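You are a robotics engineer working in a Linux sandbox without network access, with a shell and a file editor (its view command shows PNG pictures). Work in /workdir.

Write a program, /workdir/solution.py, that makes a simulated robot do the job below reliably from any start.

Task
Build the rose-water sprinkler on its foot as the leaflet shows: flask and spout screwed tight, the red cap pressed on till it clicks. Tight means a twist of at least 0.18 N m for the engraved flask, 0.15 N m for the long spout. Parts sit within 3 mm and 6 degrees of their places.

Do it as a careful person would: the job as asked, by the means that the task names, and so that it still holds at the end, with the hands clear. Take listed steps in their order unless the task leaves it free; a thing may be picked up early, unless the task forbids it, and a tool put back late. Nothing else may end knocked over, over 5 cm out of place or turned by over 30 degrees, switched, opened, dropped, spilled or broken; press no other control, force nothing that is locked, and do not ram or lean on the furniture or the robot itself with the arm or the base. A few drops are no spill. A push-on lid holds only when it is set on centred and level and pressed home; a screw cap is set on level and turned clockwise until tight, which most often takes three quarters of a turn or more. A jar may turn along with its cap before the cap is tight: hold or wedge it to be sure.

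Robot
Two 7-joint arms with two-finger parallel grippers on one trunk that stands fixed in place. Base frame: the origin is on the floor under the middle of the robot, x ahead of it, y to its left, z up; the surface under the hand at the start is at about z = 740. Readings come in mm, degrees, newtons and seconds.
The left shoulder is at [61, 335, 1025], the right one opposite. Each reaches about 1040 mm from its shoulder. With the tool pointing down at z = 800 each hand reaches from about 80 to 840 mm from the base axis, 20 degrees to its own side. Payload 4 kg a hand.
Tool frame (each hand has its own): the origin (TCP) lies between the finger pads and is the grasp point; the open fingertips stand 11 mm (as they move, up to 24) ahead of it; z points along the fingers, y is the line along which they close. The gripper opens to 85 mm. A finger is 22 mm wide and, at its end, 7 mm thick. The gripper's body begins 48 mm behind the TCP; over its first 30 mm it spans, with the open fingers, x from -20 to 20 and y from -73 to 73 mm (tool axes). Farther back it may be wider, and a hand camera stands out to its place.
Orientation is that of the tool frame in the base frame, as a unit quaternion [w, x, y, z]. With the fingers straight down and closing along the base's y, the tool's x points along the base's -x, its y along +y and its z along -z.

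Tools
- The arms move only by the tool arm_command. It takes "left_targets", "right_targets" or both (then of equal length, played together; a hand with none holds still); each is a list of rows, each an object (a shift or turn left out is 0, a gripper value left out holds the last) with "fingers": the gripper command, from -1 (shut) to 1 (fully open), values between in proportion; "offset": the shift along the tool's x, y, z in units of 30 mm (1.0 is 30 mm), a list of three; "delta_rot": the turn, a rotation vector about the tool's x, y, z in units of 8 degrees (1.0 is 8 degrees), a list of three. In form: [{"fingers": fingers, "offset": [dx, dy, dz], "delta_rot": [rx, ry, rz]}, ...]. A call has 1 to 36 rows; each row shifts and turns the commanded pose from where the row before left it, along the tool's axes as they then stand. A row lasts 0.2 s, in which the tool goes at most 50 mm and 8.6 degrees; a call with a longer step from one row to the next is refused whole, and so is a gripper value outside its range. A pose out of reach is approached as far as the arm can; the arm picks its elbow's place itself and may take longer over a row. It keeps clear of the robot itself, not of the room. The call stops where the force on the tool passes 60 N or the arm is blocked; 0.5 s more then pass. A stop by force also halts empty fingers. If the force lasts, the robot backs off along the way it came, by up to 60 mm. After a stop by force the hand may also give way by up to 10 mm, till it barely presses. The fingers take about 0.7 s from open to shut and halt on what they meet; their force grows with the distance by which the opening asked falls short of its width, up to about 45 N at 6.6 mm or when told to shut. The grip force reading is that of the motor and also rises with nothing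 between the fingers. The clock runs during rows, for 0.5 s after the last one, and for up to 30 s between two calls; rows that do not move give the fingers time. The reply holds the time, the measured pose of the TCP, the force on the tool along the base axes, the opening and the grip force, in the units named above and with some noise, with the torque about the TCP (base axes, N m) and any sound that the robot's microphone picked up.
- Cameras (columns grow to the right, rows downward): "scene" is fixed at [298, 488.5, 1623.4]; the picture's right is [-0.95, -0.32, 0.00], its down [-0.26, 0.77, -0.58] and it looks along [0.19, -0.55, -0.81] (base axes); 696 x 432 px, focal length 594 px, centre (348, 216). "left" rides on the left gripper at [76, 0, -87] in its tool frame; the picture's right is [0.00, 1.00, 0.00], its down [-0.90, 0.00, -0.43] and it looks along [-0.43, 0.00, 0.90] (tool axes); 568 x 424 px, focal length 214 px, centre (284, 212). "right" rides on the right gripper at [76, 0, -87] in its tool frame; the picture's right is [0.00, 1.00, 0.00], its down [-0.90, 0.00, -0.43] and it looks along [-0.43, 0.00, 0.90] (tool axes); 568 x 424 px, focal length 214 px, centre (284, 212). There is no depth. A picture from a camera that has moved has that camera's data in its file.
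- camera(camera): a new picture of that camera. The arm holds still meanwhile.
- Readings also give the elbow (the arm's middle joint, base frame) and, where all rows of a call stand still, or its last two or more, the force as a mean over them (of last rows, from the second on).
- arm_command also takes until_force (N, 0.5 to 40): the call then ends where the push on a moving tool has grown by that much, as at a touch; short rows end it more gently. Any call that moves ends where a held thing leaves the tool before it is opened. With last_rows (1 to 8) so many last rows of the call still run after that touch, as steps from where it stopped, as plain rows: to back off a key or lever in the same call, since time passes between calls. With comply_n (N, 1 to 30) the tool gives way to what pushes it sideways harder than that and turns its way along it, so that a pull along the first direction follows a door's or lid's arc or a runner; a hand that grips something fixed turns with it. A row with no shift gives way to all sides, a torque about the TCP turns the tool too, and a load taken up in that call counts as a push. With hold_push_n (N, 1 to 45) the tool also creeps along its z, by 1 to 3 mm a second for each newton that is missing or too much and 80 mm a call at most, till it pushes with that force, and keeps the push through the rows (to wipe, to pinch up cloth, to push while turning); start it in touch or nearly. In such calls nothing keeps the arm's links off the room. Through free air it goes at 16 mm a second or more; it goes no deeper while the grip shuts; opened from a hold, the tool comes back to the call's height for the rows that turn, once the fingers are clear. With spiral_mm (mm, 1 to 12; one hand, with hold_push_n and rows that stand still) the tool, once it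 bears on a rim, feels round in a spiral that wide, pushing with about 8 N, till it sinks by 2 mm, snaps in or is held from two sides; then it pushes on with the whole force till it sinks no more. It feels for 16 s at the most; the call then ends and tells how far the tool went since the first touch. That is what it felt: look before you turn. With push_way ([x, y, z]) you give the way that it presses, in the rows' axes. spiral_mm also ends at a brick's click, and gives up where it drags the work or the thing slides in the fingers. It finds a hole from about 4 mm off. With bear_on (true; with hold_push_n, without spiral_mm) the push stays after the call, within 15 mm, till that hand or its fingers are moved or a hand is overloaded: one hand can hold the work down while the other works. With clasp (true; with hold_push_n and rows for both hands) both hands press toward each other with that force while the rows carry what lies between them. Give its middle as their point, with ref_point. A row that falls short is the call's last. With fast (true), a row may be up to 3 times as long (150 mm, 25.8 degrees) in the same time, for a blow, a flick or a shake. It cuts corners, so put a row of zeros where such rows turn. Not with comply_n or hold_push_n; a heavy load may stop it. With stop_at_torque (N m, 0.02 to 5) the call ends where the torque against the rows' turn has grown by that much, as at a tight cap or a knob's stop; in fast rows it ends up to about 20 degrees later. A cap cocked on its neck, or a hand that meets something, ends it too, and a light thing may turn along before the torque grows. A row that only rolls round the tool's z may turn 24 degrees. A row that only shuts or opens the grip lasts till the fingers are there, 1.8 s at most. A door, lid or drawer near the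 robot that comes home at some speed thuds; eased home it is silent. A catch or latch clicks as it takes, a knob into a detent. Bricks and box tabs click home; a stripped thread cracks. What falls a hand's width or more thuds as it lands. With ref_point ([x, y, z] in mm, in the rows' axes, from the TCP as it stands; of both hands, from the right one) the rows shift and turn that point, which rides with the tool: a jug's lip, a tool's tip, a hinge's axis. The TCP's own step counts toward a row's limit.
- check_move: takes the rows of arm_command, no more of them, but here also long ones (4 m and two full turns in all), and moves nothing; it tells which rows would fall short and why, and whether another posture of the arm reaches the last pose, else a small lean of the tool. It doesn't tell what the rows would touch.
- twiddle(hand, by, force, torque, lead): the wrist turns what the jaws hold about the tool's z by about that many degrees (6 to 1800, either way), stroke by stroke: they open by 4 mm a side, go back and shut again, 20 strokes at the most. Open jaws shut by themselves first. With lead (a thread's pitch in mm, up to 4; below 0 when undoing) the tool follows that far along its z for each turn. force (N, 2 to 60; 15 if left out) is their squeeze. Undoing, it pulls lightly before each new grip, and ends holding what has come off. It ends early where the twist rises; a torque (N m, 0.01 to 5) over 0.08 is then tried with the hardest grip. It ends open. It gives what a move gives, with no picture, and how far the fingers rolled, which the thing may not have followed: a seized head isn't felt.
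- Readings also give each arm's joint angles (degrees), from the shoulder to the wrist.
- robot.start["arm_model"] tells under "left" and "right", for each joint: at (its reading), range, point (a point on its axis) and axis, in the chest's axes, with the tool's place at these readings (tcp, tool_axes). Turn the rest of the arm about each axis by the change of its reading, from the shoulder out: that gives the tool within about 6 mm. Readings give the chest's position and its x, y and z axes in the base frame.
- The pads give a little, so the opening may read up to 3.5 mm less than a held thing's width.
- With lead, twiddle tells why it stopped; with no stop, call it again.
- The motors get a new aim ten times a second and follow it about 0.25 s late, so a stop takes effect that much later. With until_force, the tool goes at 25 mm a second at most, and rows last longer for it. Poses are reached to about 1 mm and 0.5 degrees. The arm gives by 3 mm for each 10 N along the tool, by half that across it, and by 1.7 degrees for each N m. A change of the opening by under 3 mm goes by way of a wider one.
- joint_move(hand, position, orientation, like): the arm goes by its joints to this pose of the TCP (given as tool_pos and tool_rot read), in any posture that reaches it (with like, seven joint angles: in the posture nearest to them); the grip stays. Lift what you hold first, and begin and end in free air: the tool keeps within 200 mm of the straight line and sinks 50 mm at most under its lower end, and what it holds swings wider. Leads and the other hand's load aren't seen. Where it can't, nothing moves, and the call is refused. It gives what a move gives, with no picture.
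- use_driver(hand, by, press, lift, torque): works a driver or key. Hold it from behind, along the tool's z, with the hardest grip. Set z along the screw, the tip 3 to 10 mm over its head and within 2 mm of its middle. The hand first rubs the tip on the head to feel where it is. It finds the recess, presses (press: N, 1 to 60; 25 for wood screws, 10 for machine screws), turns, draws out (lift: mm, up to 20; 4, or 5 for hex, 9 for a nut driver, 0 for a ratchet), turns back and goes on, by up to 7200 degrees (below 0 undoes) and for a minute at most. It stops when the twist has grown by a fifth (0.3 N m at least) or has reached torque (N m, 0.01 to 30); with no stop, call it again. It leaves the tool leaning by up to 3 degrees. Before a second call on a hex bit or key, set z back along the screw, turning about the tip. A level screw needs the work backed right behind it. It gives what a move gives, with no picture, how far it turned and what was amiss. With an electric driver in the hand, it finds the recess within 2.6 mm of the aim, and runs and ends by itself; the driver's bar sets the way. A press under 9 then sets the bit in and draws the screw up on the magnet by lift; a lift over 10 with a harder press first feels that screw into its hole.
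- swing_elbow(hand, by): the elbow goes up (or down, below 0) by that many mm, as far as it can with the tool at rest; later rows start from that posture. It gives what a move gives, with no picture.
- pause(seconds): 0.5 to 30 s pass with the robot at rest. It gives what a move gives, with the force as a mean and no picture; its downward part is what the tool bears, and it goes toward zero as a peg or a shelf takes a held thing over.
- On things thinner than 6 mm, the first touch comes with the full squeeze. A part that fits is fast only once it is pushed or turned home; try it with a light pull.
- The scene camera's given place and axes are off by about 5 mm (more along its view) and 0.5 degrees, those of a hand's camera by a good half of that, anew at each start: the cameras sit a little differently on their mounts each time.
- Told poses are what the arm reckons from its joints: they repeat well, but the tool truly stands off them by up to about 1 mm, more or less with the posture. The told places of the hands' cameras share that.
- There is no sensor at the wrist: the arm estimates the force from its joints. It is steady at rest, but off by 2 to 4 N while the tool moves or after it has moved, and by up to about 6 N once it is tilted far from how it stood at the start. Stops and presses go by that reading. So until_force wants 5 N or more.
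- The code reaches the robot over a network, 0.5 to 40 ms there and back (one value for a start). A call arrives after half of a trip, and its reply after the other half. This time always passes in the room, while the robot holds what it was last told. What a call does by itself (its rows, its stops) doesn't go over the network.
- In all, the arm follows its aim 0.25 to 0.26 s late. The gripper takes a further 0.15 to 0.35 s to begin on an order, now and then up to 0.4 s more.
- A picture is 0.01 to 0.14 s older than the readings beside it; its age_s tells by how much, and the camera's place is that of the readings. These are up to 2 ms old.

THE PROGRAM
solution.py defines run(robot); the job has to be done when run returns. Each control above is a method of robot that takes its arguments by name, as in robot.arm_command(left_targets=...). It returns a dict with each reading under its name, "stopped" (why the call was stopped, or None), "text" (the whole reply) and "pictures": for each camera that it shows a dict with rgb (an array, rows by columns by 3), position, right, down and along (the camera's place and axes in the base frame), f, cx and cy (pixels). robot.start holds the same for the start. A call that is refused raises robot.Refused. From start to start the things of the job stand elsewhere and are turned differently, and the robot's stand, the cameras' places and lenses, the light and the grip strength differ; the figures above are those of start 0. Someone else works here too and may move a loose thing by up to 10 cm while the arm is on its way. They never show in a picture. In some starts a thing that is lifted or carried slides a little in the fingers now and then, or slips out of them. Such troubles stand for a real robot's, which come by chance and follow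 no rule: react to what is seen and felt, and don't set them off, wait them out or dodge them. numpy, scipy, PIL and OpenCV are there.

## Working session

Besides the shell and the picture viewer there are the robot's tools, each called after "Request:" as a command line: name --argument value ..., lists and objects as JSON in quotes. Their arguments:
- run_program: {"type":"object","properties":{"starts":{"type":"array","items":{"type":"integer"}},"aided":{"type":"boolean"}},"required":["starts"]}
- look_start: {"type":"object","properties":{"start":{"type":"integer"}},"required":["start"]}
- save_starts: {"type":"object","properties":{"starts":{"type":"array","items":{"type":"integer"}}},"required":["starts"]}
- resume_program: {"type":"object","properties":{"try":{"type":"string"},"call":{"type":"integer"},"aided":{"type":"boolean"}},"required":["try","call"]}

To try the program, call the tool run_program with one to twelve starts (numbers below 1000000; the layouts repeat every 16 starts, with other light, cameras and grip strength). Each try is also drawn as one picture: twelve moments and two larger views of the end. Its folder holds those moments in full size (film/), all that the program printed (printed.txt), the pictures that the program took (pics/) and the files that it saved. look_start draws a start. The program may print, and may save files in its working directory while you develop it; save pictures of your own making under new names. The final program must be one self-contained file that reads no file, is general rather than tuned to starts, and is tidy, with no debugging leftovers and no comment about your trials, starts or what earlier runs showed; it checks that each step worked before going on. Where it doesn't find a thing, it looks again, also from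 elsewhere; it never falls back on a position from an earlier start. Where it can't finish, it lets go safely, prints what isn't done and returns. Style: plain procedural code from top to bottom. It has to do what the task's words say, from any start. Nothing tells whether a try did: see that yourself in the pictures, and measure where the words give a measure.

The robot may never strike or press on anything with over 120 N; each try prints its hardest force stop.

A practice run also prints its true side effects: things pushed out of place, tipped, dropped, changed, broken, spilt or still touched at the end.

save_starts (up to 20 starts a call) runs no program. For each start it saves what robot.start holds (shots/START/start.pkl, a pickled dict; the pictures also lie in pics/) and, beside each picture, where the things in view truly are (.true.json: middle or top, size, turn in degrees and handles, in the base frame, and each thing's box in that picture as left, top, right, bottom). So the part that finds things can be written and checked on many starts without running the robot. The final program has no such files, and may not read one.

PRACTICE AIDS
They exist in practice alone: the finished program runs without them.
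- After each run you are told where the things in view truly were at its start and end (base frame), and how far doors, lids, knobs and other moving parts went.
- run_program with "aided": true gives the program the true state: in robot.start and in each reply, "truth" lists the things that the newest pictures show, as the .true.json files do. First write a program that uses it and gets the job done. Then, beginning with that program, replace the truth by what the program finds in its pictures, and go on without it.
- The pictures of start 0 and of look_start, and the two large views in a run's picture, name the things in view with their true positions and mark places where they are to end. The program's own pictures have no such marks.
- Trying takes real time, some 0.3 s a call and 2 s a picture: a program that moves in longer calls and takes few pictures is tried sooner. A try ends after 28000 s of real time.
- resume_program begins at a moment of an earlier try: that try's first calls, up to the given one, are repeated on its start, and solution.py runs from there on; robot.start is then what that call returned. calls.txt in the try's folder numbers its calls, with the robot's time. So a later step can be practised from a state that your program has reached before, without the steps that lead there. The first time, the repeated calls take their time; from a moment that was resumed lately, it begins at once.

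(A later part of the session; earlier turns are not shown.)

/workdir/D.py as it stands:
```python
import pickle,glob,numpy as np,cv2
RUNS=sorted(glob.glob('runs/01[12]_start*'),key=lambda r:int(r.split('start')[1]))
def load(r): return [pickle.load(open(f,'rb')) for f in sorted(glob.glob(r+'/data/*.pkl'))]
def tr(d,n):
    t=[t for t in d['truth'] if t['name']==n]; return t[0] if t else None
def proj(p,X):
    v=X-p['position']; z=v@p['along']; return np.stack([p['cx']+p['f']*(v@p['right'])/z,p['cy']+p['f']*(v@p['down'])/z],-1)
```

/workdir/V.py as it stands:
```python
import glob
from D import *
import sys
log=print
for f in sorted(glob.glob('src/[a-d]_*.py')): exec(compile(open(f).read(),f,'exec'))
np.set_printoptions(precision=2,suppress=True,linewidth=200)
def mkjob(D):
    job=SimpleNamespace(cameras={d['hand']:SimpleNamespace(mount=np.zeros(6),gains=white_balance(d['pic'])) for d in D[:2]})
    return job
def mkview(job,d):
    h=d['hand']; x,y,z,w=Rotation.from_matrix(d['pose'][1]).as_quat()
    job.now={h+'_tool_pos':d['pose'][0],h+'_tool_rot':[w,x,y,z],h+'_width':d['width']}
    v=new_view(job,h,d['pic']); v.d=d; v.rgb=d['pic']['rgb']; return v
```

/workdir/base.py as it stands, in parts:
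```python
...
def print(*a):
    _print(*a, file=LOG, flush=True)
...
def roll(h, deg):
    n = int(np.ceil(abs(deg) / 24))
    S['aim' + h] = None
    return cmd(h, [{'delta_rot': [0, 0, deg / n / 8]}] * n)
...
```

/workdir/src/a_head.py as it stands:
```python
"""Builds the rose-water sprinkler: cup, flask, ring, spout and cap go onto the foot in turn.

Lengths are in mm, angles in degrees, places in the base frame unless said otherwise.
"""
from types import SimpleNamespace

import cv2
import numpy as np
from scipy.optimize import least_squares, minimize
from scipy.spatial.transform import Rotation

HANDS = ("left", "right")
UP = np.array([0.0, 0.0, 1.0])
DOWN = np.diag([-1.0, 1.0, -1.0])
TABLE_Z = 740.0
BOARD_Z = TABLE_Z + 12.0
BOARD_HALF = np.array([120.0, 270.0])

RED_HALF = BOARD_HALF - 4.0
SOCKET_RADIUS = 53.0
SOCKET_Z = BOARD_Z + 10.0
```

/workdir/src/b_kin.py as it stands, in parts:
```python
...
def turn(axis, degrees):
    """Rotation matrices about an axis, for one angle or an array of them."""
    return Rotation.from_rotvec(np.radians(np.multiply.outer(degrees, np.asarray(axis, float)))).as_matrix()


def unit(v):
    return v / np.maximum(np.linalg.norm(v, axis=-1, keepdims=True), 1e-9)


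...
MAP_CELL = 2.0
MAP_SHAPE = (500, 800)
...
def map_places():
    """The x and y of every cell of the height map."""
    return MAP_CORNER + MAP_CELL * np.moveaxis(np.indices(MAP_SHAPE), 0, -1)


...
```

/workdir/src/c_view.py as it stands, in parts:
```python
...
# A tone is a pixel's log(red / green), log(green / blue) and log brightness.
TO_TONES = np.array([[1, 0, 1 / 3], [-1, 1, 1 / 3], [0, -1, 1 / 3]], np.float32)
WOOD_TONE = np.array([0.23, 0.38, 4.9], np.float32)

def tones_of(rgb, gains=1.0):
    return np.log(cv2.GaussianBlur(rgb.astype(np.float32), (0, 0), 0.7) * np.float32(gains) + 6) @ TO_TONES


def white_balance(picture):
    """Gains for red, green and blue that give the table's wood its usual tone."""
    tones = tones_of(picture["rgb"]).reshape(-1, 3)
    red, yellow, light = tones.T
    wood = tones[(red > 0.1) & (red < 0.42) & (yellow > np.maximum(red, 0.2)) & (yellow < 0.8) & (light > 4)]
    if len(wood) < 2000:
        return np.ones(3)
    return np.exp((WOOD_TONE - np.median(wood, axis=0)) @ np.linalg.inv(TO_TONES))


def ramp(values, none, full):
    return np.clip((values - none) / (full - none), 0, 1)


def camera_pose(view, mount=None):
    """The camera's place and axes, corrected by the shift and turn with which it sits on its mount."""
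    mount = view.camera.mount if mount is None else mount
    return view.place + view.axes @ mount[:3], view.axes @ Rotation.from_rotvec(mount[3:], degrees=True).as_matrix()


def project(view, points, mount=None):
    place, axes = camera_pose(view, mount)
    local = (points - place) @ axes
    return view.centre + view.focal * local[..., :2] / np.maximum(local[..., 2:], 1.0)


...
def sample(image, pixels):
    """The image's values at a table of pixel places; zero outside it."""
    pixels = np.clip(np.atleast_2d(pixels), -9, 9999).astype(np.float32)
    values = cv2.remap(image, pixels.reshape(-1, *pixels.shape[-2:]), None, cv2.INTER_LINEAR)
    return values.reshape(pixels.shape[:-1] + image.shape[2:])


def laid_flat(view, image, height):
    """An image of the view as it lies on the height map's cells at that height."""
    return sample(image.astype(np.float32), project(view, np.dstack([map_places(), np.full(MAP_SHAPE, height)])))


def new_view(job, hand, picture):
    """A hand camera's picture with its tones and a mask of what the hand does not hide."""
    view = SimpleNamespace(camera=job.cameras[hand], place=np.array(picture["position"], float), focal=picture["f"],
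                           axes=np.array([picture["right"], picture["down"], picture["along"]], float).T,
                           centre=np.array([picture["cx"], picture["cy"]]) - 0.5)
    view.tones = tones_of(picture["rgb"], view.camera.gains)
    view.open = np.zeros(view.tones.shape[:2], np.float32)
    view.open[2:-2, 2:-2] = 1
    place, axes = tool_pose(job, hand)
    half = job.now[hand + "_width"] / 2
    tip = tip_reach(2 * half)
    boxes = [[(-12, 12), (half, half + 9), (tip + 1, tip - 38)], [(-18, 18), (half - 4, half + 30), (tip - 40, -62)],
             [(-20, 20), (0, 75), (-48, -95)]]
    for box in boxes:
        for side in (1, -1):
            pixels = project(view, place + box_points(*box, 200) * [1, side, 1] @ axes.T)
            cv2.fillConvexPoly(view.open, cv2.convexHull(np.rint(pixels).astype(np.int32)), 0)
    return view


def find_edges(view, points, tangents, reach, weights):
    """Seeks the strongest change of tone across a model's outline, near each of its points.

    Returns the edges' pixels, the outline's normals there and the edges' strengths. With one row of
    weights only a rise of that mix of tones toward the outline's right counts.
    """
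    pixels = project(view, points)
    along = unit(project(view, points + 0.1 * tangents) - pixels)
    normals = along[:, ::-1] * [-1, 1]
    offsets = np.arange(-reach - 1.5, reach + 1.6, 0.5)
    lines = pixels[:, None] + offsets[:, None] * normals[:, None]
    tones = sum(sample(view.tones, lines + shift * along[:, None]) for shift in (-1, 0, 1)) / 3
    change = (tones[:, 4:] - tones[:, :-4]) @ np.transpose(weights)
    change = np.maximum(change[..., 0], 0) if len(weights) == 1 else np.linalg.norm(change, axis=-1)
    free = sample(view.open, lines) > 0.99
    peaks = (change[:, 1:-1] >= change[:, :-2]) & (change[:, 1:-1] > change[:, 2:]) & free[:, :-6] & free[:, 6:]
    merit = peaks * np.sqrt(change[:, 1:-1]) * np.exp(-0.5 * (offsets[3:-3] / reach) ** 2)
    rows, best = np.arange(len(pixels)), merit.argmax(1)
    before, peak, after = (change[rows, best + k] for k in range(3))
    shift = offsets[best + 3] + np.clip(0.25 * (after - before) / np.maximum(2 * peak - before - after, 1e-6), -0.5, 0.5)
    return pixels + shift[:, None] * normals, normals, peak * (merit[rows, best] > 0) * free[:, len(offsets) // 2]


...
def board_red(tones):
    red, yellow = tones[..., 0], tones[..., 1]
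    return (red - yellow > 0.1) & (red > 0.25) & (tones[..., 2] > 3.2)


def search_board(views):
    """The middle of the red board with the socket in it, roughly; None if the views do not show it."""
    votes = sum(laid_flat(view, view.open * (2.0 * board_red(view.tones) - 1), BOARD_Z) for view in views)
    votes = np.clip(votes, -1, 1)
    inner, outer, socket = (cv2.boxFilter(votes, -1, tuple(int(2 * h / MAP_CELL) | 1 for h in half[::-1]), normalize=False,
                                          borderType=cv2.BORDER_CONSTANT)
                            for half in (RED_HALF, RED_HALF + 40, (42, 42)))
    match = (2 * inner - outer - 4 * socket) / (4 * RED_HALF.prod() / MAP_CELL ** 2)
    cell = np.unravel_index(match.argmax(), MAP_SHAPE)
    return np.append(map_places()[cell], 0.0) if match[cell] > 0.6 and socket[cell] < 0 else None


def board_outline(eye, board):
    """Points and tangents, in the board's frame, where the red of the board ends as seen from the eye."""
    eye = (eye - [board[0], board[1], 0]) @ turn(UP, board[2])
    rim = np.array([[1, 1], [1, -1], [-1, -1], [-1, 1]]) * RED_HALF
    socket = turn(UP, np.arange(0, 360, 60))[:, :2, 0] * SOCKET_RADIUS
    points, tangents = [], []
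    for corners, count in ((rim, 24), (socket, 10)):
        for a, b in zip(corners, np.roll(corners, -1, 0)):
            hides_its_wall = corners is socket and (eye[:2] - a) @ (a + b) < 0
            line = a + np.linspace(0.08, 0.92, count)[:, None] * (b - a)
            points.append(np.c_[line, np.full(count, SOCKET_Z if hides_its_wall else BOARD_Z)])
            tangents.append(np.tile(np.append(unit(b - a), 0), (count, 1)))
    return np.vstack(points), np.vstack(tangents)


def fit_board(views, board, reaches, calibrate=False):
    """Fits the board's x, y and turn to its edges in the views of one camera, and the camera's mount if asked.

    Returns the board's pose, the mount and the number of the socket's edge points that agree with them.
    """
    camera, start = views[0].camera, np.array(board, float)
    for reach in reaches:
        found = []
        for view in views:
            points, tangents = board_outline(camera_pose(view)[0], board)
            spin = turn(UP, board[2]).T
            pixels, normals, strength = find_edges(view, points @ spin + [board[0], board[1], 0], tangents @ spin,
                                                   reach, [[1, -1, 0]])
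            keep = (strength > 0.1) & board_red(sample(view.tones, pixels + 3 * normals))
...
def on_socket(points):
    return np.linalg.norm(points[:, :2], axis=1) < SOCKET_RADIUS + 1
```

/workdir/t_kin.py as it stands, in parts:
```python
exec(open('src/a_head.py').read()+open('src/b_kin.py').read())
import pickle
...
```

```bash
cd /workdir; cat > t3.py <<'E'
exec(open('V.py').read())
for r in RUNS:
    D=load(r); F=np.array(tr(D[2],'sprinkler foot')['centre']); job=mkjob(D)
    V=[mkview(job,d) for d in D if d['tag'] in('start','survey','foot')]
    b=search_board(V[:2])
    for h in HANDS:
        vs=[v for v in V[2:] if v.d['hand']==h]
        bb,n=fit_board(vs,b,(14,8,4,2,2),True)
        found=fit_board.last[2]
        def res(x,mode):
            out=[]
            for k,(v,P,px,nn) in enumerate(found):
                P=P.copy(); so=on_socket(P)
                P[so,:2]*=1+x[9]/53; P[so&(P[:,2]>755),2]+=x[10]; P[~so,:2]+=np.sign(P[~so,:2])*x[11]*(abs(abs(P[~so,:2])-RED_HALF)<.01)
                q=project(v,P@turn(UP,x[2]).T+[x[0],x[1],0],x[3:9])-v.centre
                if mode>=1: q=q*(1+x[12]/100+x[13]/100*(q**2).sum(1,keepdims=True)/v.focal**2)
                if mode>=2: q=project(v,P@turn(UP,x[2]).T+[x[0],x[1],0],x[3:9]+x[14+6*k:20+6*k])-v.centre; q=q*(1+x[12]/100+x[13]/100*(q**2).sum(1,keepdims=True)/v.focal**2)
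                out.append(((q+v.centre-px)*nn).sum(1))
            return np.concatenate(out+[x[14:]*np.tile([.3,.3,.3,1.5,1.5,1.5],5),x[3:14]*0.02])
        s=''
        for mode in (0,1,2):
            f=least_squares(res,np.r_[bb,job.cameras[h].mount,np.zeros(35)],args=(mode,),loss='cauchy',f_scale=.3)
            s+=f" | {np.median(abs(f.fun[:-41])):.2f} {f.x[9:12+2*(mode>0)]}"
        print(r[-2:],h[0],vs[0].focal,s,f.x[:2]-F[:2],f.x[3:6])
E
python3 t3.py
```

```text
16 l 213.5  | 0.26 [ 0.34  0.12 -1.12] | 0.23 [ 0.37  0.23 -1.16 -0.89  0.23] | 0.17 [ 1.13 -1.34 -0.06  0.84  0.16] [ 0.01 -1.56] [ 1.91 -1.99  2.11]
16 r 213.5  | 0.16 [ 0.07  0.87 -1.09] | 0.17 [ 0.06  0.77 -1.13 -0.21 -0.03] | 0.13 [ 0.71 -0.06 -0.1   1.6   0.24] [-0.72  0.86] [-0.15 -1.52 -8.98]
17 l 213.5  | 0.21 [ 0.28  0.24 -1.25] | 0.16 [ 0.35  0.81 -1.   -0.83  0.21] | 0.15 [ 0.75 -0.04 -0.47  0.31  0.27] [-0.26 -1.67] [-0.05 -0.4  -3.76]
17 r 213.5  | 0.18 [-0.08  0.59 -1.03] | 0.16 [-0.05  0.55 -1.05 -0.51  0.03] | 0.13 [ 0.47 -0.13 -0.26  0.71  0.26] [-1.19  0.64] [-1.3   1.56 -6.49]
18 l 213.5  | 0.23 [ 0.05  0.69 -1.05] | 0.19 [ 0.17  0.56 -0.98 -0.63  0.17] | 0.15 [ 0.64 -0.56 -0.38  0.32  0.17] [ 0.48 -1.11] [ 2.28 -1.    4.09]
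18 r 213.5  | 0.19 [ 0.03  1.11 -1.32] | 0.17 [ 0.08  0.89 -1.34 -0.52  0.02] | 0.14 [ 0.79 -0.09 -0.29  1.13  0.28] [-0.67 -0.42] [-4.54 -1.34 -1.5 ]
19 l 213.5  | 0.17 [-0.01  0.26 -0.86] | 0.15 [ 0.02  0.16 -0.84 -0.36  0.03] | 0.13 [ 0.56 -0.33  0.    1.29  0.22] [-0.42 -1.3 ] [ 1.78 -4.96 -3.96]
19 r 213.5  | 0.17 [-0.27  0.68 -0.87] | 0.15 [-0.35  0.69 -1.01 -0.48 -0.05] | 0.12 [ 0.3  -0.11  0.03  1.48  0.2 ] [-1.05  1.26] [ 0.07 -1.48 -8.15]
20 l 213.5  | 0.18 [ 0.01  0.81 -1.06] | 0.17 [ 0.1   0.8  -0.99 -0.32  0.11] | 0.14 [ 0.83 -0.33 -0.04  0.88  0.25] [-1.42 -1.22] [ 4.9  -2.95 -4.19]
20 r 213.5  | 0.22 [ 0.29  0.48 -1.26] | 0.17 [ 0.31  1.   -1.07 -0.71  0.2 ] | 0.15 [ 0.78  0.4  -0.34  0.85  0.27] [0.19 1.12] [-2.71 -0.22 -4.99]
21 l 213.5  | 0.19 [ 0.05  0.94 -0.97] | 0.18 [ 0.09  0.79 -0.97 -0.34  0.01] | 0.14 [ 0.79 -0.63 -0.26  0.53  0.24] [-1.51 -0.98] [-0.45 -2.49 -3.18]
21 r 213.5  | 0.20 [ 0.12  0.68 -1.01] | 0.19 [ 0.14  0.51 -1.05 -0.22  0.02] | 0.12 [ 0.6   0.46 -0.45  0.69  0.27] [0.56 1.11] [-4.09  1.64 -2.32]
22 l 213.5  | 0.16 [-0.09  0.77 -0.74] | 0.15 [-0.2   0.66 -0.89 -0.05 -0.15] | 0.10 [ 0.39 -0.23 -0.17  0.54  0.16] [-0.44  1.73] [ 0.76 -0.85 -5.38]
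22 r 213.5  | 0.19 [ 0.05  0.9  -1.04] | 0.18 [-0.03  0.78 -1.19 -0.49 -0.09] | 0.12 [ 0.47  0.46 -0.46  0.12  0.27] [ 0.3 -0.2] [-3.09  2.29 -6.02]
23 l 213.5  | 0.19 [-0.25  1.35 -1.09] | 0.16 [-0.17  1.22 -1.02 -0.5   0.05] | 0.12 [ 0.6  -0.22 -0.16  0.8   0.2 ] [ 1.23 -0.  ] [ 1.49  0.25 -4.61]
23 r 213.5  | 0.20 [ 0.13  0.21 -1.02] | 0.18 [ 0.25 -0.41 -1.05 -0.65  0.08] | 0.12 [ 0.46  0.18 -0.37  0.65  0.22] [-0.88  0.34] [-1.83 -0.03  2.35]
24 l 213.5  | 0.18 [-0.29  0.83 -0.84] | 0.14 [-0.21  0.89 -0.77 -0.68  0.17] | 0.13 [ 0.45 -0.73 -0.03  0.54  0.16] [0.83 1.37] [ 4.71 -3.23  2.17]
24 r 213.5  | 0.16 [ 0.13  0.62 -1.12] | 0.16 [ 0.15  0.72 -1.07 -0.37  0.06] | 0.14 [ 0.45  0.47 -0.62  0.28  0.23] [ 0.35 -0.23] [-2.17 -1.82 -3.95]
27 l 213.5  | 0.17 [-0.02  0.04 -0.96] | 0.15 [ 0.06  0.25 -0.83 -0.5   0.17] | 0.12 [ 0.74 -1.    0.1   1.19  0.22] [-0.09  0.44] [ 2.65 -1.96  0.55]
27 r 213.5  | 0.20 [-0.03  1.83 -1.71] | 0.19 [ 0.06  1.77 -1.64 -0.29  0.1 ] | 0.16 [ 0.81  0.54 -0.66  0.5   0.28] [ 0.27 -0.66] [-6.54 -2.02 -5.34]
28 l 213.5  | 0.24 [-0.16  0.47 -1.6 ] | 0.22 [-0.04  0.72 -1.42 -0.73  0.16] | 0.15 [ 0.57 -0.09 -0.32  0.41  0.23] [-0.4  1.1] [ 0.04 -2.43 -3.96]
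28 r 213.5  | 0.22 [ 0.23  0.38 -1.13] | 0.20 [ 0.18  0.52 -1.2  -0.58  0.04] | 0.13 [ 0.6   0.48 -0.5   0.39  0.31] [ 0.73 -0.41] [-2.11  1.78 -3.57]
29 l 213.5  | 0.17 [-0.17  0.88 -1.14] | 0.16 [-0.15  0.96 -1.09 -0.28  0.07] | 0.13 [ 0.53 -0.09 -0.2   0.81  0.21] [-0.77 -0.3 ] [ 3.77 -4.41 -7.84]
29 r 213.5  | 0.18 [ 0.47  0.2  -1.23] | 0.16 [ 0.45  0.42 -1.18 -0.63  0.06] | 0.14 [ 0.77  0.69 -0.43  1.44  0.23] [0.58 0.7 ] [ 0.26 -3.28 -6.21]
30 l 213.5  | 0.24 [ 0.7   0.38 -1.63] | 0.23 [ 0.53  0.71 -1.7  -0.98 -0.14] | 0.19 [ 1.39 -0.59 -0.68  0.38  0.26] [-0.4  -0.64] [ 5.    2.01 -4.99]
30 r 213.5  | 0.19 [-0.31  1.33 -1.15] | 0.18 [-0.3   1.26 -1.17 -0.22 -0.01] | 0.13 [ 0.31  0.15 -0.37  0.55  0.21] [-1.39  0.68] [-2.65 -3.67 -4.25]
31 l 213.5  | 0.16 [-0.26  0.58 -0.77] | 0.15 [-0.17  0.65 -0.66  0.03  0.11] | 0.11 [ 0.24 -0.36 -0.11  0.4   0.11] [-1.98 -1.02] [ 0.97 -1.73 -0.46]
31 r 213.5  | 0.14 [ 0.    0.31 -0.76] | 0.14 [-0.    0.28 -0.77 -0.4  -0.01] | 0.11 [ 0.26  0.2  -0.39  0.15  0.22] [0.98 0.71] [-1.91  1.41 -5.83]
```

```bash
cd /workdir; python3 - <<'E'
s=open('src/c_view.py').read()
s=s.replace('''def tones_of(rgb, gains=1.0):
    return np.log(cv2.GaussianBlur(rgb.astype(np.float32), (0, 0), 0.7) * np.float32(gains) + 6) @ TO_TONES
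''','''def smoothed(picture, gains=1.0):
    return cv2.GaussianBlur(picture["rgb"].astype(np.float32), (0, 0), 0.7) * np.float32(gains) + 6
''')
s=s.replace('''tones = tones_of(picture["rgb"]).reshape(-1, 3)''','''tones = np.log(smoothed(picture)).reshape(-1, 3) @ TO_TONES''')
s=s.replace('''    view.tones = tones_of(picture["rgb"], view.camera.gains)
''','''    view.colours = smoothed(picture, view.camera.gains)
    view.tones = np.log(view.colours) @ TO_TONES
''')
s=s.replace('''    tones = sum(sample(view.tones, lines + shift * along[:, None]) for shift in (-1, 0, 1)) / 3
    change = (tones[:, 4:] - tones[:, :-4]) @ np.transpose(weights)
''','''    colours = (sum(sample(view.colours, lines + shift * along[:, None]) for shift in (-1, 0, 1)) + 1) ** GAM
    change = (colours[:, 4:] - colours[:, :-4]) / colours.mean(1, keepdims=True) @ TO_TONES @ np.transpose(weights) / GAM
''')
open('src/c_view.py','w').write(s)
E
sed -i 's/^log=print/log=print; import os; GAM=float(os.environ.get("GAM",1))/' V.py
GAM=1 python3 t3.py | sed -n '1,4p;15,28p' > /tmp/a & GAM=2.2 python3 t3.py | sed -n '1,4p;15,28p' > /tmp/b; wait; cat /tmp/a; echo; cat /tmp/b
```

```text
16 l 213.5  | 0.24 [-0.57  0.27 -0.51] | 0.23 [-0.56  0.15 -0.58 -0.51  0.08] | 0.18 [-0.14 -0.92  0.03  0.4   0.01] [ 0.21 -1.17] [ 0.11 -0.81  4.12]
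16 r 213.5  | 0.12 [-0.52  0.2  -0.39] | 0.12 [-0.54  0.15 -0.43 -0.07 -0.04] | 0.09 [-0.21 -0.32  0.07  0.81  0.1 ] [-0.58  0.78] [ 1.32 -0.69 -6.52]
17 l 213.5  | 0.16 [-0.46 -0.02 -0.59] | 0.14 [-0.46  0.37 -0.47 -0.64  0.12] | 0.11 [-0.2  -0.15 -0.09  0.29  0.13] [-0.11 -1.75] [-0.84 -0.21 -3.4 ]
17 r 213.5  | 0.13 [-0.76  0.2  -0.46] | 0.11 [-0.73  0.19 -0.47 -0.43  0.05] | 0.09 [-0.49 -0.17 -0.09  0.14  0.12] [-0.99  0.73] [-0.01  1.92 -4.65]
23 l 213.5  | 0.16 [-0.94  0.94 -0.52] | 0.14 [-0.91  0.9  -0.49 -0.38  0.04] | 0.11 [-0.53 -0.02 -0.12  0.29  0.05] [1.39 0.05] [ 0.83  0.86 -2.45]
23 r 213.5  | 0.17 [-0.61 -0.15 -0.49] | 0.16 [-0.57 -0.69 -0.6  -0.52 -0.02] | 0.09 [-0.45 -0.06 -0.11  0.42  0.05] [-0.8   0.34] [-1.09 -0.17  3.31]
24 l 213.5  | 0.12 [-1.02  0.58 -0.3 ] | 0.11 [-1.    0.65 -0.28 -0.48  0.1 ] | 0.09 [-0.59 -0.49  0.17  0.38  0.02] [1.19 1.57] [ 3.83 -2.47  3.07]
24 r 213.5  | 0.13 [-0.52  0.08 -0.45] | 0.12 [-0.52  0.18 -0.42 -0.27  0.03] | 0.11 [-0.43  0.08 -0.27 -0.05  0.1 ] [ 0.29 -0.33] [-1.3  -1.68 -2.81]
27 l 213.5  | 0.14 [-0.77 -0.2  -0.35] | 0.12 [-0.74  0.01 -0.27 -0.37  0.13] | 0.09 [-0.35 -0.75  0.27  0.84  0.11] [0.24 0.8 ] [ 1.46 -0.81  1.9 ]
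27 r 213.5  | 0.19 [-0.58  0.95 -0.87] | 0.17 [-0.51  1.01 -0.79 -0.14  0.12] | 0.12 [-0.07  0.16 -0.19  0.16  0.21] [ 0.43 -0.76] [-4.65 -1.76 -4.52]
28 l 213.5  | 0.22 [-0.98  0.22 -1.1 ] | 0.20 [-0.93  0.3  -1.07 -0.64  0.04] | 0.14 [-0.49 -0.07 -0.1   0.38  0.04] [-0.19  1.07] [ 0.38 -2.4  -3.14]
28 r 213.5  | 0.19 [-0.49  0.09 -0.51] | 0.18 [-0.56  0.12 -0.62 -0.45  0.03] | 0.11 [-0.35  0.1  -0.22  0.21  0.1 ] [ 0.75 -0.48] [-1.35  1.5  -2.57]
29 l 213.5  | 0.14 [-0.94  0.73 -0.54] | 0.13 [-0.87  0.81 -0.44 -0.2   0.11] | 0.10 [-0.52  0.03  0.02  0.33  0.08] [-0.89 -0.32] [ 3.73 -4.08 -6.04]
29 r 213.5  | 0.16 [-0.29 -0.08 -0.54] | 0.14 [-0.28  0.01 -0.51 -0.46  0.05] | 0.12 [-0.04  0.18  0.09  1.33  0.1 ] [0.55 0.64] [-0.06 -3.46 -6.04]
30 l 213.5  | 0.24 [ 0.29 -0.24 -1.01] | 0.24 [ 0.25 -0.25 -1.06 -0.72 -0.09] | 0.21 [ 1.01 -1.47 -0.13  0.05  0.25] [-0.1  -0.94] [ 3.62  2.75 -4.16]
30 r 213.5  | 0.15 [-0.99  0.95 -0.55] | 0.15 [-1.    0.91 -0.58 -0.11 -0.02] | 0.10 [-0.63  0.19 -0.11  0.26  0.06] [-1.08  0.49] [-0.7  -3.14 -3.29]
31 l 213.5  | 0.12 [-1.15  0.59 -0.34] | 0.12 [-1.15  0.59 -0.32  0.16 -0.01] | 0.09 [-0.92 -0.1  -0.04  0.17 -0.06] [-1.97 -0.93] [ 0.79 -1.41  0.93]
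31 r 213.5  | 0.12 [-0.72  0.08 -0.17] | 0.11 [-0.75 -0.01 -0.23 -0.36 -0.03] | 0.10 [-0.64 -0.04 -0.08  0.    0.07] [0.68 0.64] [-1.74  1.02 -5.16]

16 l 213.5  | 0.18 [-1.78  0.04  0.33] | 0.18 [-1.82  0.01  0.28 -0.09 -0.04] | 0.13 [-1.93 -0.11  0.25 -0.29 -0.14] [ 0.37 -1.19] [-1.94  1.23  6.87]
16 r 213.5  | 0.12 [-1.94  0.25  0.39] | 0.11 [-1.98  0.15  0.32  0.07 -0.12] | 0.09 [-2.06  0.04  0.35 -0.41 -0.15] [-0.97  0.67] [ 3.31 -0.31 -2.48]
17 l 213.5  | 0.11 [-1.85  0.11  0.19] | 0.09 [-1.86  0.03  0.14 -0.45 -0.01] | 0.09 [-1.97  0.14 -0.06 -0.48 -0.1 ] [-0.21 -1.31] [-2.37  0.94  0.03]
17 r 213.5  | 0.11 [-2.17  0.4   0.22] | 0.09 [-2.18  0.28  0.13 -0.24 -0.08] | 0.08 [-2.1   0.07  0.47  0.3  -0.13] [-1.46  0.48] [ 0.6   0.91 -4.77]
23 l 213.5  | 0.13 [-2.1   0.65  0.1 ] | 0.11 [-2.11  0.52  0.04 -0.23 -0.08] | 0.09 [-2.06  0.31  0.19 -0.1  -0.09] [1.42 0.41] [-0.76  1.11 -0.79]
23 r 213.5  | 0.15 [-1.79 -0.25  0.2 ] | 0.15 [-1.8  -0.67  0.05 -0.22 -0.16] | 0.09 [-1.97  0.08  0.03 -0.48 -0.14] [-1.19  0.  ] [0.17 0.26 6.66]
24 l 213.5  | 0.10 [-2.09 -0.07  0.33] | 0.09 [-2.11 -0.18  0.27 -0.19 -0.06] | 0.09 [-2.21 -0.42  0.07 -0.43 -0.22] [1.04 1.91] [ 1.58 -0.5   6.82]
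24 r 213.5  | 0.10 [-2.09  0.23  0.44] | 0.10 [-2.09  0.2   0.41 -0.06 -0.03] | 0.07 [-2.17  0.08  0.22 -0.7  -0.13] [ 0.14 -0.49] [ 0.48 -1.67 -0.6 ]
27 l 213.5  | 0.14 [-2.09 -0.22  0.32] | 0.12 [-2.09 -0.3   0.28 -0.21 -0.01] | 0.10 [-2.24 -0.1   0.02 -0.55 -0.1 ] [0.21 1.23] [-0.98  1.67  7.3 ]
27 r 213.5  | 0.12 [-1.94  0.47 -0.05] | 0.12 [-1.95  0.41 -0.06  0.08 -0.05] | 0.08 [-1.84 -0.15  0.04 -0.67 -0.12] [ 0.07 -0.61] [-2.95 -1.35 -1.16]
28 l 213.5  | 0.16 [-2.28  0.3  -0.22] | 0.16 [-2.32  0.33 -0.27 -0.39 -0.04] | 0.12 [-2.19  0.03  0.1   0.08 -0.21] [-0.37  0.89] [-1.16 -2.12 -1.33]
28 r 213.5  | 0.14 [-1.99 -0.09  0.1 ] | 0.13 [-2.04 -0.24 -0.04 -0.29 -0.13] | 0.08 [-2.18  0.34  0.1  -0.34 -0.12] [ 0.33 -0.58] [ 0.41  1.49 -0.47]
29 l 213.5  | 0.10 [-2.    0.24  0.09] | 0.10 [-2.04  0.12  0.01 -0.04 -0.1 ] | 0.09 [-2.07  0.07 -0.01 -0.04 -0.21] [-1.03  0.02] [ 2.35 -3.28 -3.56]
29 r 213.5  | 0.10 [-1.61 -0.06  0.17] | 0.10 [-1.63 -0.13  0.12 -0.27 -0.05] | 0.08 [-1.63 -0.06  0.19  0.06 -0.13] [0.04 0.3 ] [ 0.39 -2.92 -1.68]
30 l 213.5  | 0.19 [-2.38 -0.33  0.42] | 0.17 [-2.44 -0.47  0.33 -0.22 -0.14] | 0.11 [-2.49  0.04  0.35  0.11 -0.12] [-0.23 -1.27] [ 1.38  4.   -2.54]
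30 r 213.5  | 0.14 [-2.38  0.57  0.28] | 0.14 [-2.37  0.28  0.2  -0.   -0.17] | 0.09 [-2.38  0.15  0.52  0.18 -0.2 ] [-1.64  0.23] [ 0.52 -4.26 -2.78]
31 l 213.5  | 0.14 [-2.42  0.4   0.29] | 0.13 [-2.44  0.29  0.26  0.29 -0.1 ] | 0.08 [-2.62  0.33 -0.   -0.85 -0.16] [-2.2  -0.35] [-0.77 -0.25  4.62]
31 r 213.5  | 0.13 [-2.25  0.45  0.47] | 0.12 [-2.28  0.22  0.32 -0.3  -0.12] | 0.09 [-2.4   0.26  0.25 -0.16 -0.21] [-0.19  0.29] [-0.26  0.24 -4.16]
```

```bash
cd /workdir; python3 - <<'E'
s=open('src/c_view.py').read()
s=s.replace('''def smoothed(picture, gains=1.0):
    return cv2.GaussianBlur(picture["rgb"].astype(np.float32), (0, 0), 0.7) * np.float32(gains) + 6
''','''def light_of(picture, gains=1.0):
    """The picture in linear light, slightly smoothed."""
    return cv2.GaussianBlur((picture["rgb"].astype(np.float32) * np.float32(gains) + 6) ** GAMMA, (0, 0), 0.7)
''')
s=s.replace('''TO_TONES = np.array([[1, 0, 1 / 3], [-1, 1, 1 / 3], [0, -1, 1 / 3]], np.float32)''','''GAMMA = 2.2
TO_TONES = np.array([[1, 0, 1 / 3], [-1, 1, 1 / 3], [0, -1, 1 / 3]], np.float32) / GAMMA''')
s=s.replace("np.log(smoothed(picture))","np.log(light_of(picture))").replace("@ np.linalg.inv(TO_TONES))","@ np.linalg.inv(TO_TONES) / GAMMA)")
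s=s.replace('''    view.colours = smoothed(picture, view.camera.gains)
    view.tones = np.log(view.colours) @ TO_TONES
''','''    view.light = light_of(picture, view.camera.gains)
    view.tones = np.log(view.light) @ TO_TONES
''')
s=s.replace('''    colours = (sum(sample(view.colours, lines + shift * along[:, None]) for shift in (-1, 0, 1)) + 1) ** GAM
    change = (colours[:, 4:] - colours[:, :-4]) / colours.mean(1, keepdims=True) @ TO_TONES @ np.transpose(weights) / GAM
''','''    light = sum(sample(view.light, lines + shift * along[:, None]) for shift in (-1, 0, 1)) + 1
    change = (light[:, 4:] - light[:, :-4]) / light.mean(1, keepdims=True) @ TO_TONES @ np.transpose(weights)
''')
a=s.index('def search_board'); 
s=s[:a]+'''def search_board(views):
    """The pose of the red board with the socket in it, roughly; None if the views do not show it."""
    votes = sum(laid_flat(view, view.open * (2.0 * board_red(view.tones) - 1), BOARD_Z) for view in views)
    inner, outer, socket = (cv2.boxFilter(np.clip(votes, -1, 1), -1, tuple(int(2 * h / MAP_CELL) | 1 for h in half[::-1]),
                                          normalize=False, borderType=cv2.BORDER_CONSTANT)
                            for half in (RED_HALF, RED_HALF + 40, (42, 42)))
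    match = (2 * inner - outer - 4 * socket) / (4 * RED_HALF.prod() / MAP_CELL ** 2)
    cell = np.unravel_index(match.argmax(), MAP_SHAPE)
    return np.append(map_places()[cell], np.zeros(3)) if match[cell] > 0.6 and socket[cell] < 0 else None


def board_frame(board):
    """The middle of the board's top and its axes; a board's pose is its x, y and rotation vector."""
    return np.array([board[0], board[1], BOARD_Z]), Rotation.from_rotvec(board[2:], degrees=True).as_matrix()


def board_outline(eye):
    """Points and tangents along which the red of the board ends as seen from the eye, all in the board's frame."""
    rim = np.array([[1, 1], [1, -1], [-1, -1], [-1, 1]]) * RED_HALF
    socket = turn(UP, np.arange(0, 360, 60))[:, :2, 0] * SOCKET_RADIUS
    points, tangents = [], []
    for corners, count in ((rim, 24), (socket, 10)):
        for a, b in zip(corners, np.roll(corners, -1, 0)):
            far_wall = corners is socket and (eye[:2] - a) @ (a + b) < 0
            points.append(np.c_[a + np.linspace(0.08, 0.92, count)[:, None] * (b - a), np.full(count, SOCKET_HEIGHT * far_wall)])
            tangents.append(np.tile(np.append(unit(b - a), 0), (count, 1)))
    return np.vstack(points), np.vstack(tangents)


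def fit_board(views, board, reaches, calibrate=False):
    """Fits the board's pose to its edges in the views of one camera, and that camera's mount too if asked.

    Returns the pose and how many of the edge points agree with it, for each view.
    """
    camera, start = views[0].camera, board
    for reach in reaches:
        middle, axes = board_frame(board)
        found = []
        for view in views:
            points, tangents = board_outline((camera_pose(view)[0] - middle) @ axes)
            pixels, normals, strength = find_edges(view, middle + points @ axes.T, tangents @ axes.T, reach, [[1, -1, 0]])
            keep = (strength > 0.1) & board_red(sample(view.tones, pixels + 3 * normals))
            trust = np.where(np.linalg.norm(points, axis=1) < 60, 1.0, 0.5)
            found.append((view, points[keep], pixels[keep], (normals * trust[:, None])[keep]))

        def misses(values):
            middle, axes = board_frame(values[:5])
            mount = values[5:] if calibrate else camera.mount
            errors = [np.sum((project(view, middle + points @ axes.T, mount) - pixels) * normals, 1)
                      for view, points, pixels, normals in found]
            return np.concatenate(errors + [(values[:5] - start) / [50, 50, 0.5, 0.5, 20], mount / [10, 10, 10, 1, 1, 1]])

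        fit = least_squares(misses, np.append(board, camera.mount if calibrate else []), loss="cauchy", f_scale=reach / 8)
        board = fit.x[:5]
        if calibrate:
            camera.mount = fit.x[5:]
    fit_board.last = (fit.fun[:-11], found)  #DEV
    return board, np.sum(abs(fit.fun[:-11]) < 0.5) / len(views)
'''
open('src/c_view.py','w').write(s)
s=open('src/a_head.py').read()
s=s.replace("SOCKET_RADIUS = 53.0\nSOCKET_Z = BOARD_Z + 10.0","SOCKET_RADIUS = 50.8\nSOCKET_HEIGHT = 10.0")
open('src/a_head.py','w').write(s)
E
cat > t2.py <<'E'
exec(open('V.py').read())
for r in RUNS:
    D=load(r); F=np.array(tr(D[2],'sprinkler foot')['centre']); job=mkjob(D)
    V=[mkview(job,d) for d in D if d['tag'] in('start','foot')]
    b=search_board(V[:2])
    for h in HANDS:
        vs=[v for v in V[2:] if v.d['hand']==h]
        bb,n=fit_board(vs,b,(14,8,4,2,2),True)
        e,_=fit_board.last
        s=''
        for v in vs:
            b1,n1=fit_board([v],bb,(4,2)); m,ax=board_frame(b1); m0,ax0=board_frame(bb)
            s+=' %s'%((m+ax[:,2]*55-m0-ax0[:,2]*55)[:2].round(1))
        print(r[-2:],h[0],bb-[F[0],F[1],0,0,0],'n%d'%n,job.cameras[h].mount,'%.2f'%np.median(abs(e)),s)
E
python3 t2.py
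```

```text
16 l [ 0.28 -1.18 -0.16  0.02  0.04] n88 [-0.99  1.02  6.02 -0.11  0.16  0.09] 0.13  [ 0.2 -0.1] [-0.2 -0. ] [-0.2  0.1] [-0.2 -0. ]
16 r [-0.98  0.63 -0.13  0.03 -0.  ] n103 [ 2.32 -0.24 -3.67 -0.14  0.   -0.01] 0.08  [ 0.2 -0.1] [0.  0.1] [-0.2  0. ] [-0. -0.]
17 l [-0.4  -1.55 -0.04 -0.05 -0.21] n97 [-1.8  -0.15 -1.86 -0.17 -0.42 -0.03] 0.10  [ 0.2 -0. ] [-0.2  0.2] [0.1 0.2] [-0.2 -0.2]
17 r [-1.67  0.51 -0.07  0.02  0.2 ] n103 [ 0.31  1.77 -3.82 -0.25 -0.22 -0.06] 0.10  [ 0.1 -0.2] [0.  0.1] [-0.1 -0. ] [0. 0.]
18 l [ 0.49 -1.58 -0.19  0.05 -0.06] n95 [ 0.11 -0.05  5.78 -0.25 -0.28 -0.08] 0.12  [0.1 0.1] [0.  0.1] [0.1 0. ] [-0.2 -0.2]
18 r [-1.32 -1.08 -0.18  0.02 -0.18] n102 [-1.26 -0.72  2.31 -0.14 -0.    0.02] 0.09  [ 0.2 -0.1] [0.1 0.1] [-0.2  0.1] [-0. -0.]
19 l [-0.57 -0.78 -0.03 -0.06 -0.21] n96 [-0.02 -3.88  0.74 -0.4   0.08  0.03] 0.10  [0.  0.1] [0.2 0.1] [ 0.  -0.1] [-0.2  0. ]
19 r [-1.28  1.73  0.02 -0.04 -0.16] n102 [ 2.17 -0.35 -3.08 -0.2  -0.02 -0.03] 0.11  [0.1 0. ] [-0.  0.] [ 0.  -0.1] [-0.   0.1]
20 l [-1.03 -0.89 -0.05 -0.27 -0.46] n96 [ 3.46 -2.32 -0.18 -0.39 -0.52 -0.06] 0.11  [-0. -0.] [ 0.2 -0. ] [-0. -0.] [-0.1  0.2]
20 r [ 0.07  1.32  0.05 -0.13  0.26] n96 [-0.86  0.22 -1.47  0.34  0.35  0.07] 0.14  [ 0.3 -0. ] [-0.1 -0. ] [-0.7 -0. ] [-0.5  0.1]
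21 l [-1.98 -0.64  0.14 -0.04 -0.08] n88 [-1.54 -1.36 -0.6  -0.15  0.08  0.09] 0.18  [-0.1 -0.3] [-0.1 -0. ] [ 0.6 -0. ] [ 0.2 -0. ]
21 r [0.07 1.36 0.1  0.01 0.07] n91 [-2.17  1.72  0.09 -0.09 -0.06 -0.02] 0.16  [-0.3 -0.7] [-0.2  0.2] [ 0.3 -0.3] [0.3 0.1]
22 l [-0.73  2.3   0.08 -0.13 -0.01] n104 [-0.34 -1.07 -3.27 -0.23 -0.06 -0.02] 0.11  [-0.1  0.1] [-0.   0.2] [ 0.3 -0.2] [-0.1 -0.2]
22 r [-0.56  0.17 -0.03 -0.04  0.  ] n104 [-1.19  1.17 -4.93 -0.48 -0.18 -0.07] 0.11  [0.  0.1] [ 0.1 -0.1] [0.1 0.1] [-0.1 -0. ]
23 l [ 1.6   0.71  0.1  -0.16 -0.15] n105 [-0.41  0.93 -1.15  0.18  0.12  0.09] 0.11  [0.3 0.1] [-0.1 -0.1] [0.1 0.5] [ 0.  -0.1]
23 r [-1.15  1.12  0.12 -0.12  0.27] n101 [-0.46 -0.99  5.03 -0.15 -0.05  0.01] 0.12  [0.1 0.1] [ 0. -0.] [-0.   0.1] [-0.1 -0.3]
24 l [ 0.98  1.95  0.06 -0.03  0.3 ] n95 [ 2.64 -0.42  4.69 -0.03  0.01 -0.01] 0.15  [0.3 0. ] [-0.3  0.1] [-0.1  0.1] [-0.1 -0.7]
24 r [ 0.52 -0.24 -0.01  0.01 -0.24] n105 [-0.09 -1.59 -2.66  0.04 -0.2  -0.04] 0.09  [ 0.3 -0.1] [-0.1  0.1] [-0.5 -0.2] [-0.1  0.1]
27 l [ 0.37  0.92 -0.03 -0.14  0.02] n97 [ 0.15  1.03  5.05  0.12 -0.09 -0.03] 0.14  [0.3 0.1] [-0.3 -0.1] [-0.1  0.1] [-0.2 -0.2]
27 r [ 0.44 -0.84 -0.08 -0.19 -0.18] n100 [-3.52 -2.77 -3.24 -0.46  0.02  0.03] 0.10  [ 0.1 -0.2] [ 0.  -0.1] [-0.1  0.2] [-0.2  0.1]
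28 l [-0.26  0.9  -0.1  -0.04  0.13] n92 [-1.51 -2.47 -1.65 -0.15 -0.14 -0.04] 0.18  [ 0.  -0.2] [-0.1  0.2] [ 0.1 -0.2] [-0.1  0.1]
28 r [ 0.44 -0.52 -0.02 -0.07 -0.21] n98 [ 0.03  1.38 -1.7  -0.18 -0.15 -0.04] 0.10  [ 0.2 -0.2] [0.2 0.4] [-0.6  0.1] [-0.1 -0.3]
29 l [-0.84 -0.12 -0.   -0.22  0.49] n97 [ 1.97 -3.88 -4.43 -0.15  0.07 -0.01] 0.11  [0.3 0.3] [-0.1  0.1] [-0.1  0.1] [-0.2 -0.2]
29 r [ 0.12  0.78 -0.02 -0.13  0.18] n93 [ 0.33 -2.66 -1.42  0.09  0.18  0.03] 0.13  [0.2 0.1] [-0.3 -0.6] [-0.4  0. ] [-1.1 -0.3]
30 l [-0.04 -0.97  0.02  0.15 -0.22] n80 [ 1.53  4.97 -2.02  0.34 -0.16 -0.09] 0.17  [-0.1 -1.6] [-0.3 -0.1] [0.9 0.3] [ 0.5 -0.2]
30 r [-2.05 -0.16 -0.24  0.09  0.12] n97 [ 0.13 -3.29 -2.42 -0.24 -0.17 -0.07] 0.15  [-0. -0.] [-0.1  0.3] [ 0.4 -0. ] [0.3 0.1]
31 l [-1.89 -0.97  0.05 -0.05 -0.02] n98 [-0.07 -0.99  1.31 -0.39  0.02  0.03] 0.16  [-0.  -0.3] [-0.   0.3] [ 0.2 -0.2] [-0.4 -0.5]
31 r [ 0.44  0.6  -0.01 -0.24 -0.23] n101 [-0.8   0.71 -5.1  -0.26 -0.36 -0.05] 0.14  [ 0.1 -0.4] [-0.   0.1] [0.1 0.1] [-0.2  0.3]
```

```bash
cd /workdir; python3 - <<'E'
s=open('src/c_view.py').read()
s=s.replace("(values[:5] - start) / [50, 50, 0.5, 0.5, 20]","(values[:5] - start) / [50, 50, tilt, tilt, 20]")
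s=s.replace("    camera, start = views[0].camera, board\n","    camera, start, tilt = views[0].camera, board, 0.5 if calibrate else 0.02\n")
open('src/c_view.py','w').write(s)
E
cat > src/d_parts.py <<'E'


# ---------------------------------------------------------------- finding the parts

def frame_about(axis, toward):
    """Rows x, y, z of a frame whose z is the axis and whose x leans toward the given direction."""
    side = unit(np.cross(axis, toward) + [1e-6, 2e-6, 0])
    return np.array([np.cross(side, axis), side, axis])


def radius_at(part, heights):
    side = part.profile[np.argmax(part.profile[:, 0] > 0) - 1:]
    return np.interp(heights, side[:, 0], side[:, 1], left=0, right=0)


def unhidden(part, points, eye):
    """Which points of a part, in its own frame, the part does not hide from the eye."""
    steps = points[:, None] + np.geomspace(2, 90, 24)[:, None] * unit(eye - points)[:, None]
    return (np.linalg.norm(steps[..., :2], axis=-1) > radius_at(part, steps[..., 2]) - 0.3).all(1)


def seen_shape(part, pose, view):
    """What shows of a part: its outline and colour borders as points and tangents, and its faces.

    The faces come as points, the areas that they stand for in the picture, and their colours.
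    """
    eye = camera_pose(view)[0] - pose.place
    frame = frame_about(pose.axis, eye)
    eye = frame @ eye
    z, r = part.profile.T
    dz, dr = np.diff(z), np.diff(r)
    angles = np.arange(0, 360, 10)
    outward = turn(UP, angles)[:, :, 0]
    facing = dz[:, None] * (outward @ eye - r[:-1, None]) - (dr * (eye[2] - z[:-1]))[:, None]
    front = facing > 0
    border = (part.colours[1:] != part.colours[:-1])[:, None] & front[1:] & front[:-1]
    ridge = (dz[1:] * dr[:-1] > dr[1:] * dz[:-1])[:, None] & (front[1:] != front[:-1])
    k, j = np.nonzero((border | ridge) & (np.arange(36) % np.ceil(12 / r[1:-1, None]) == 0))
    points, tangents = [r[k + 1, None] * outward[j] + z[k + 1, None] * UP], [np.cross(UP, outward[j])]
    for k in np.nonzero(front.any(1) & ~front.all(1))[0]:
        grazing = np.degrees(np.arccos(np.clip((r[k] + dr[k] * (eye[2] - z[k]) / dz[k]) / eye[0], -1, 1)))
        count = int(np.hypot(dz[k], dr[k]) / 2.5 + 0.6)
        for out in turn(UP, [grazing, -grazing])[:, :, 0]:
            along = dr[k] * out + dz[k] * UP
            points.append(r[k] * out + z[k] * UP + (np.arange(count)[:, None] + 0.5) / max(count, 1) * along)
            tangents.append(np.tile(unit(along), (count, 1)))
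    points, tangents = np.vstack(points), np.vstack(tangents)
    shown = unhidden(part, points, eye)
    k, j = np.nonzero(front)
    share = 0.2 + 0.3 * (j % 3)
    faces = (r[k] + share * dr[k])[:, None] * outward[j] + (z[k] + share * dz[k])[:, None] * UP
    areas = facing[k, j] * (r[k] + share * dr[k]) * unhidden(part, faces, eye)
    return SimpleNamespace(points=points[shown] @ frame, tangents=tangents[shown] @ frame,
                           faces=faces @ frame, areas=areas, colours=part.colours[k])


def fit_pose(part, pose, views, reaches, sway, level=None):
    """Draws a part's pose onto the edges in the views.

    sway is how far its axis may be expected to turn, in degrees; level, if given, a direction along which it is held.
    """
    middle = part.height / 2
    first = pose
    for reach in reaches:
        across = frame_about(pose.axis, UP)[:2]
        rows, errors, counts = [], [], []
        for view in views:
            shape = seen_shape(part, pose, view)
            points = pose.place + shape.points
            edges, normals, strength = find_edges(view, points, shape.tangents, reach, EDGE_WEIGHTS)
            pixels, lever = project(view, points), shape.points - middle * pose.axis
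            moves = list(np.eye(3)) + [np.cross(np.radians(a), lever) for a in across]
            slopes = np.stack([np.sum((project(view, points + 0.1 * m) - pixels) * normals, 1) * 10 for m in moves], 1)
            trust = ramp(strength, 0.04, 0.25)
            rows.append(np.c_[slopes, trust])
            errors.append(np.sum((edges - pixels) * normals, 1))
            counts.append(sample(view.open, pixels) > 0.99)
        (slopes, trust), errors = np.hsplit(np.vstack(rows), [5]), np.concatenate(errors)
        drift = pose.place + middle * pose.axis - first.place - middle * first.axis
        hold = np.zeros(3) if level is None else level * 3
        prior = np.block([[np.vstack([np.eye(3) / 20, hold]), np.zeros((4, 2))], [np.zeros((2, 3)), np.eye(2) * 3 / sway]])
        wanted = -prior @ np.append(drift, np.degrees(across @ np.cross(first.axis, pose.axis)))
        step = np.zeros(5)
        for scale in (reach, reach / 2, reach / 4, reach / 4):
            weights = np.sqrt(trust[:, 0]) / (1 + ((errors - slopes @ step) / scale) ** 2)
            step = np.linalg.lstsq(np.vstack([slopes * weights[:, None], prior]), np.append(errors * weights, wanted), rcond=None)[0]
        axis = Rotation.from_rotvec(step[3:] @ across, degrees=True).apply(pose.axis)
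        pose = SimpleNamespace(place=pose.place + step[:3] + middle * (pose.axis - axis), axis=axis)
    pose.support = np.sum(trust[:, 0] * np.exp(-(errors - slopes @ step) ** 2)) / max(np.concatenate(counts).sum(), 20)
    return pose
E
cat >> src/a_head.py <<'E'
EDGE_WEIGHTS = np.diag([1.0, 1.0, 0.5])


def new_part(name, rows, **facts):
    """A part is round; its rows are the height, radius and colour of its profile, from the middle of its base up."""
    profile = np.array([(0, 0)] + [row[:2] for row in rows], float)
    return SimpleNamespace(name=name, profile=profile, colours=np.array([row[2] for row in rows]),
                           height=profile[:, 0].max(), radius=profile[:, 1].max(), **facts)


CUP = new_part("fluted cup", [(0, 5.5, "hole"), (0, 17, "flutes"), (5, 21.5, "flutes"), (12, 21.5, "flutes"), (12, 5.5, "brass"), (12, 0, "hole")])
FLASK = new_part("engraved flask", [(0, 5.5, "dark"), (0, 14, "dark"), (4, 20, "dark"), (9, 24, "dark"), (17, 27.5, "dark"), (25, 29, "dark"), (33, 28.5, "dark"), (41, 26, "dark"), (48, 22, "dark"), (54, 16, "dark"), (58, 10, "dark"),
                                    (58, 4.5, "dark"), (70, 4.5, "brass"), (81, 4.5, "brass"), (81, 0, "brass")])
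RING = new_part("blue ring", [(0, 5.5, "hole"), (0, 11, "blue"), (2, 14, "blue"), (6, 15, "blue"), (10, 14, "blue"), (12, 11, "blue"), (12, 5.5, "blue"), (12, 0, "hole")])
SPOUT = new_part("long spout", [(0, 11, "brass"), (3, 13, "brass"), (19, 13, "brass"), (24, 8, "brass"), (42, 7, "brass"), (61, 6, "brass"), (63.5, 9, "brass"), (66, 5.7, "brass"), (82, 5.3, "brass"), (98, 5, "brass"), (100, 8, "brass"), (101, 8, "brass"),
                                (101, 4, "brass"), (108, 3.5, "brass"), (108, 0, "brass")])
CAP = new_part("red cap", [(0, 4, "hole"), (0, 9, "red"), (3, 11.5, "red"), (10, 12.5, "red"), (17, 11.5, "red"), (20, 9, "red"), (22.5, 6, "brass"), (24, 0, "brass")])
PARTS = (CUP, FLASK, RING, SPOUT, CAP)
E
cat >> V.py <<'E'
def calibrated(r):
    D=load(r); job=mkjob(D); V=[mkview(job,d) for d in D]
    b=search_board(V[:2]); job.boards={}
    for h in HANDS:
        job.boards[h],n=fit_board([v for v in V if v.d['hand']==h and v.d['tag']=='foot'],b,(14,8,4,2,2),True)
    return job,V
def tile(v,part,pose,half=60,size=280,text='',draw=True):
    c=project(v,pose.place+pose.axis*part.height/2); s=size/(2*half)
    M=np.array([[s,0,size/2-s*c[0]],[0,s,size/2-s*c[1]]])
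    im=cv2.warpAffine(v.rgb[:,:,::-1],M,(size,size),flags=cv2.INTER_CUBIC)
    if draw:
        q=project(v,pose.place+seen_shape(part,pose,v).points)*s+M[:,2]
        for x,y in q: cv2.circle(im,(int(x*16),int(y*16)),14,(0,255,0),-1,cv2.LINE_AA,4)
    cv2.putText(im,text,(3,12),0,.42,(0,255,255),1); return im
def sheet(ims,cols,out='v/a.png'):
    ims=list(ims)
    while len(ims)%cols: ims.append(ims[0]*0)
    cv2.imwrite(out,np.vstack([np.hstack(ims[i:i+cols]) for i in range(0,len(ims),cols)]))
BY={p.name:p for p in PARTS}
E
cat > t4.py <<'E'
exec(open('V.py').read())
import time
ims=[]
for r in [RUNS[0],RUNS[12]]:
    job,V=calibrated(r)
    for part in PARTS:
        vs=[v for v in V if v.d['tag']==part.name]; t=tr(vs[-1].d,part.name)
        if t is None or t['tilt']>3: continue
        pose=SimpleNamespace(place=np.array([*t['centre'][:2],t['foot_top_z'][0]],float),axis=UP)
        t0=time.time(); f=fit_pose(part,pose,vs,(6,4,3,2,2),3)
        print(r[-2:],part.name,f.place-pose.place,f.axis,'%.2f'%f.support,'%.3f'%(time.time()-t0))
        ims+=[tile(v,part,f,half=28 if part in(RING,CAP) else 50) for v in (vs+vs)[:3]]
sheet(ims,6)
E
python3 t4.py
```

```text
16 fluted cup [-1.06  0.46 -1.7 ] [ 0.01 -0.01  1.  ] 0.70 0.021
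16 engraved flask [ 0.99 -0.04  1.43] [-0.01 -0.02  1.  ] 0.52 0.029
16 blue ring [-0.59 -1.22  1.8 ] [0. 0. 1.] 0.64 0.021
16 long spout [-0.27  0.05 -1.46] [-0.    0.01  1.  ] 0.52 0.022
16 red cap [ 0.12 -1.32  0.9 ] [-0. -0.  1.] 0.60 0.021
30 fluted cup [-0.16 -0.35  1.83] [-0.   -0.01  1.  ] 0.63 0.021
30 engraved flask [0.24 0.04 2.64] [-0.   -0.01  1.  ] 0.50 0.029
30 blue ring [-1.93  0.96  2.41] [ 0. -0.  1.] 0.72 0.021
30 long spout [-2.   -0.02 -1.07] [0. 0. 1.] 0.53 0.024
30 red cap [ 1.02 -3.9  -3.29] [0. 0. 1.] 0.25 0.023
```

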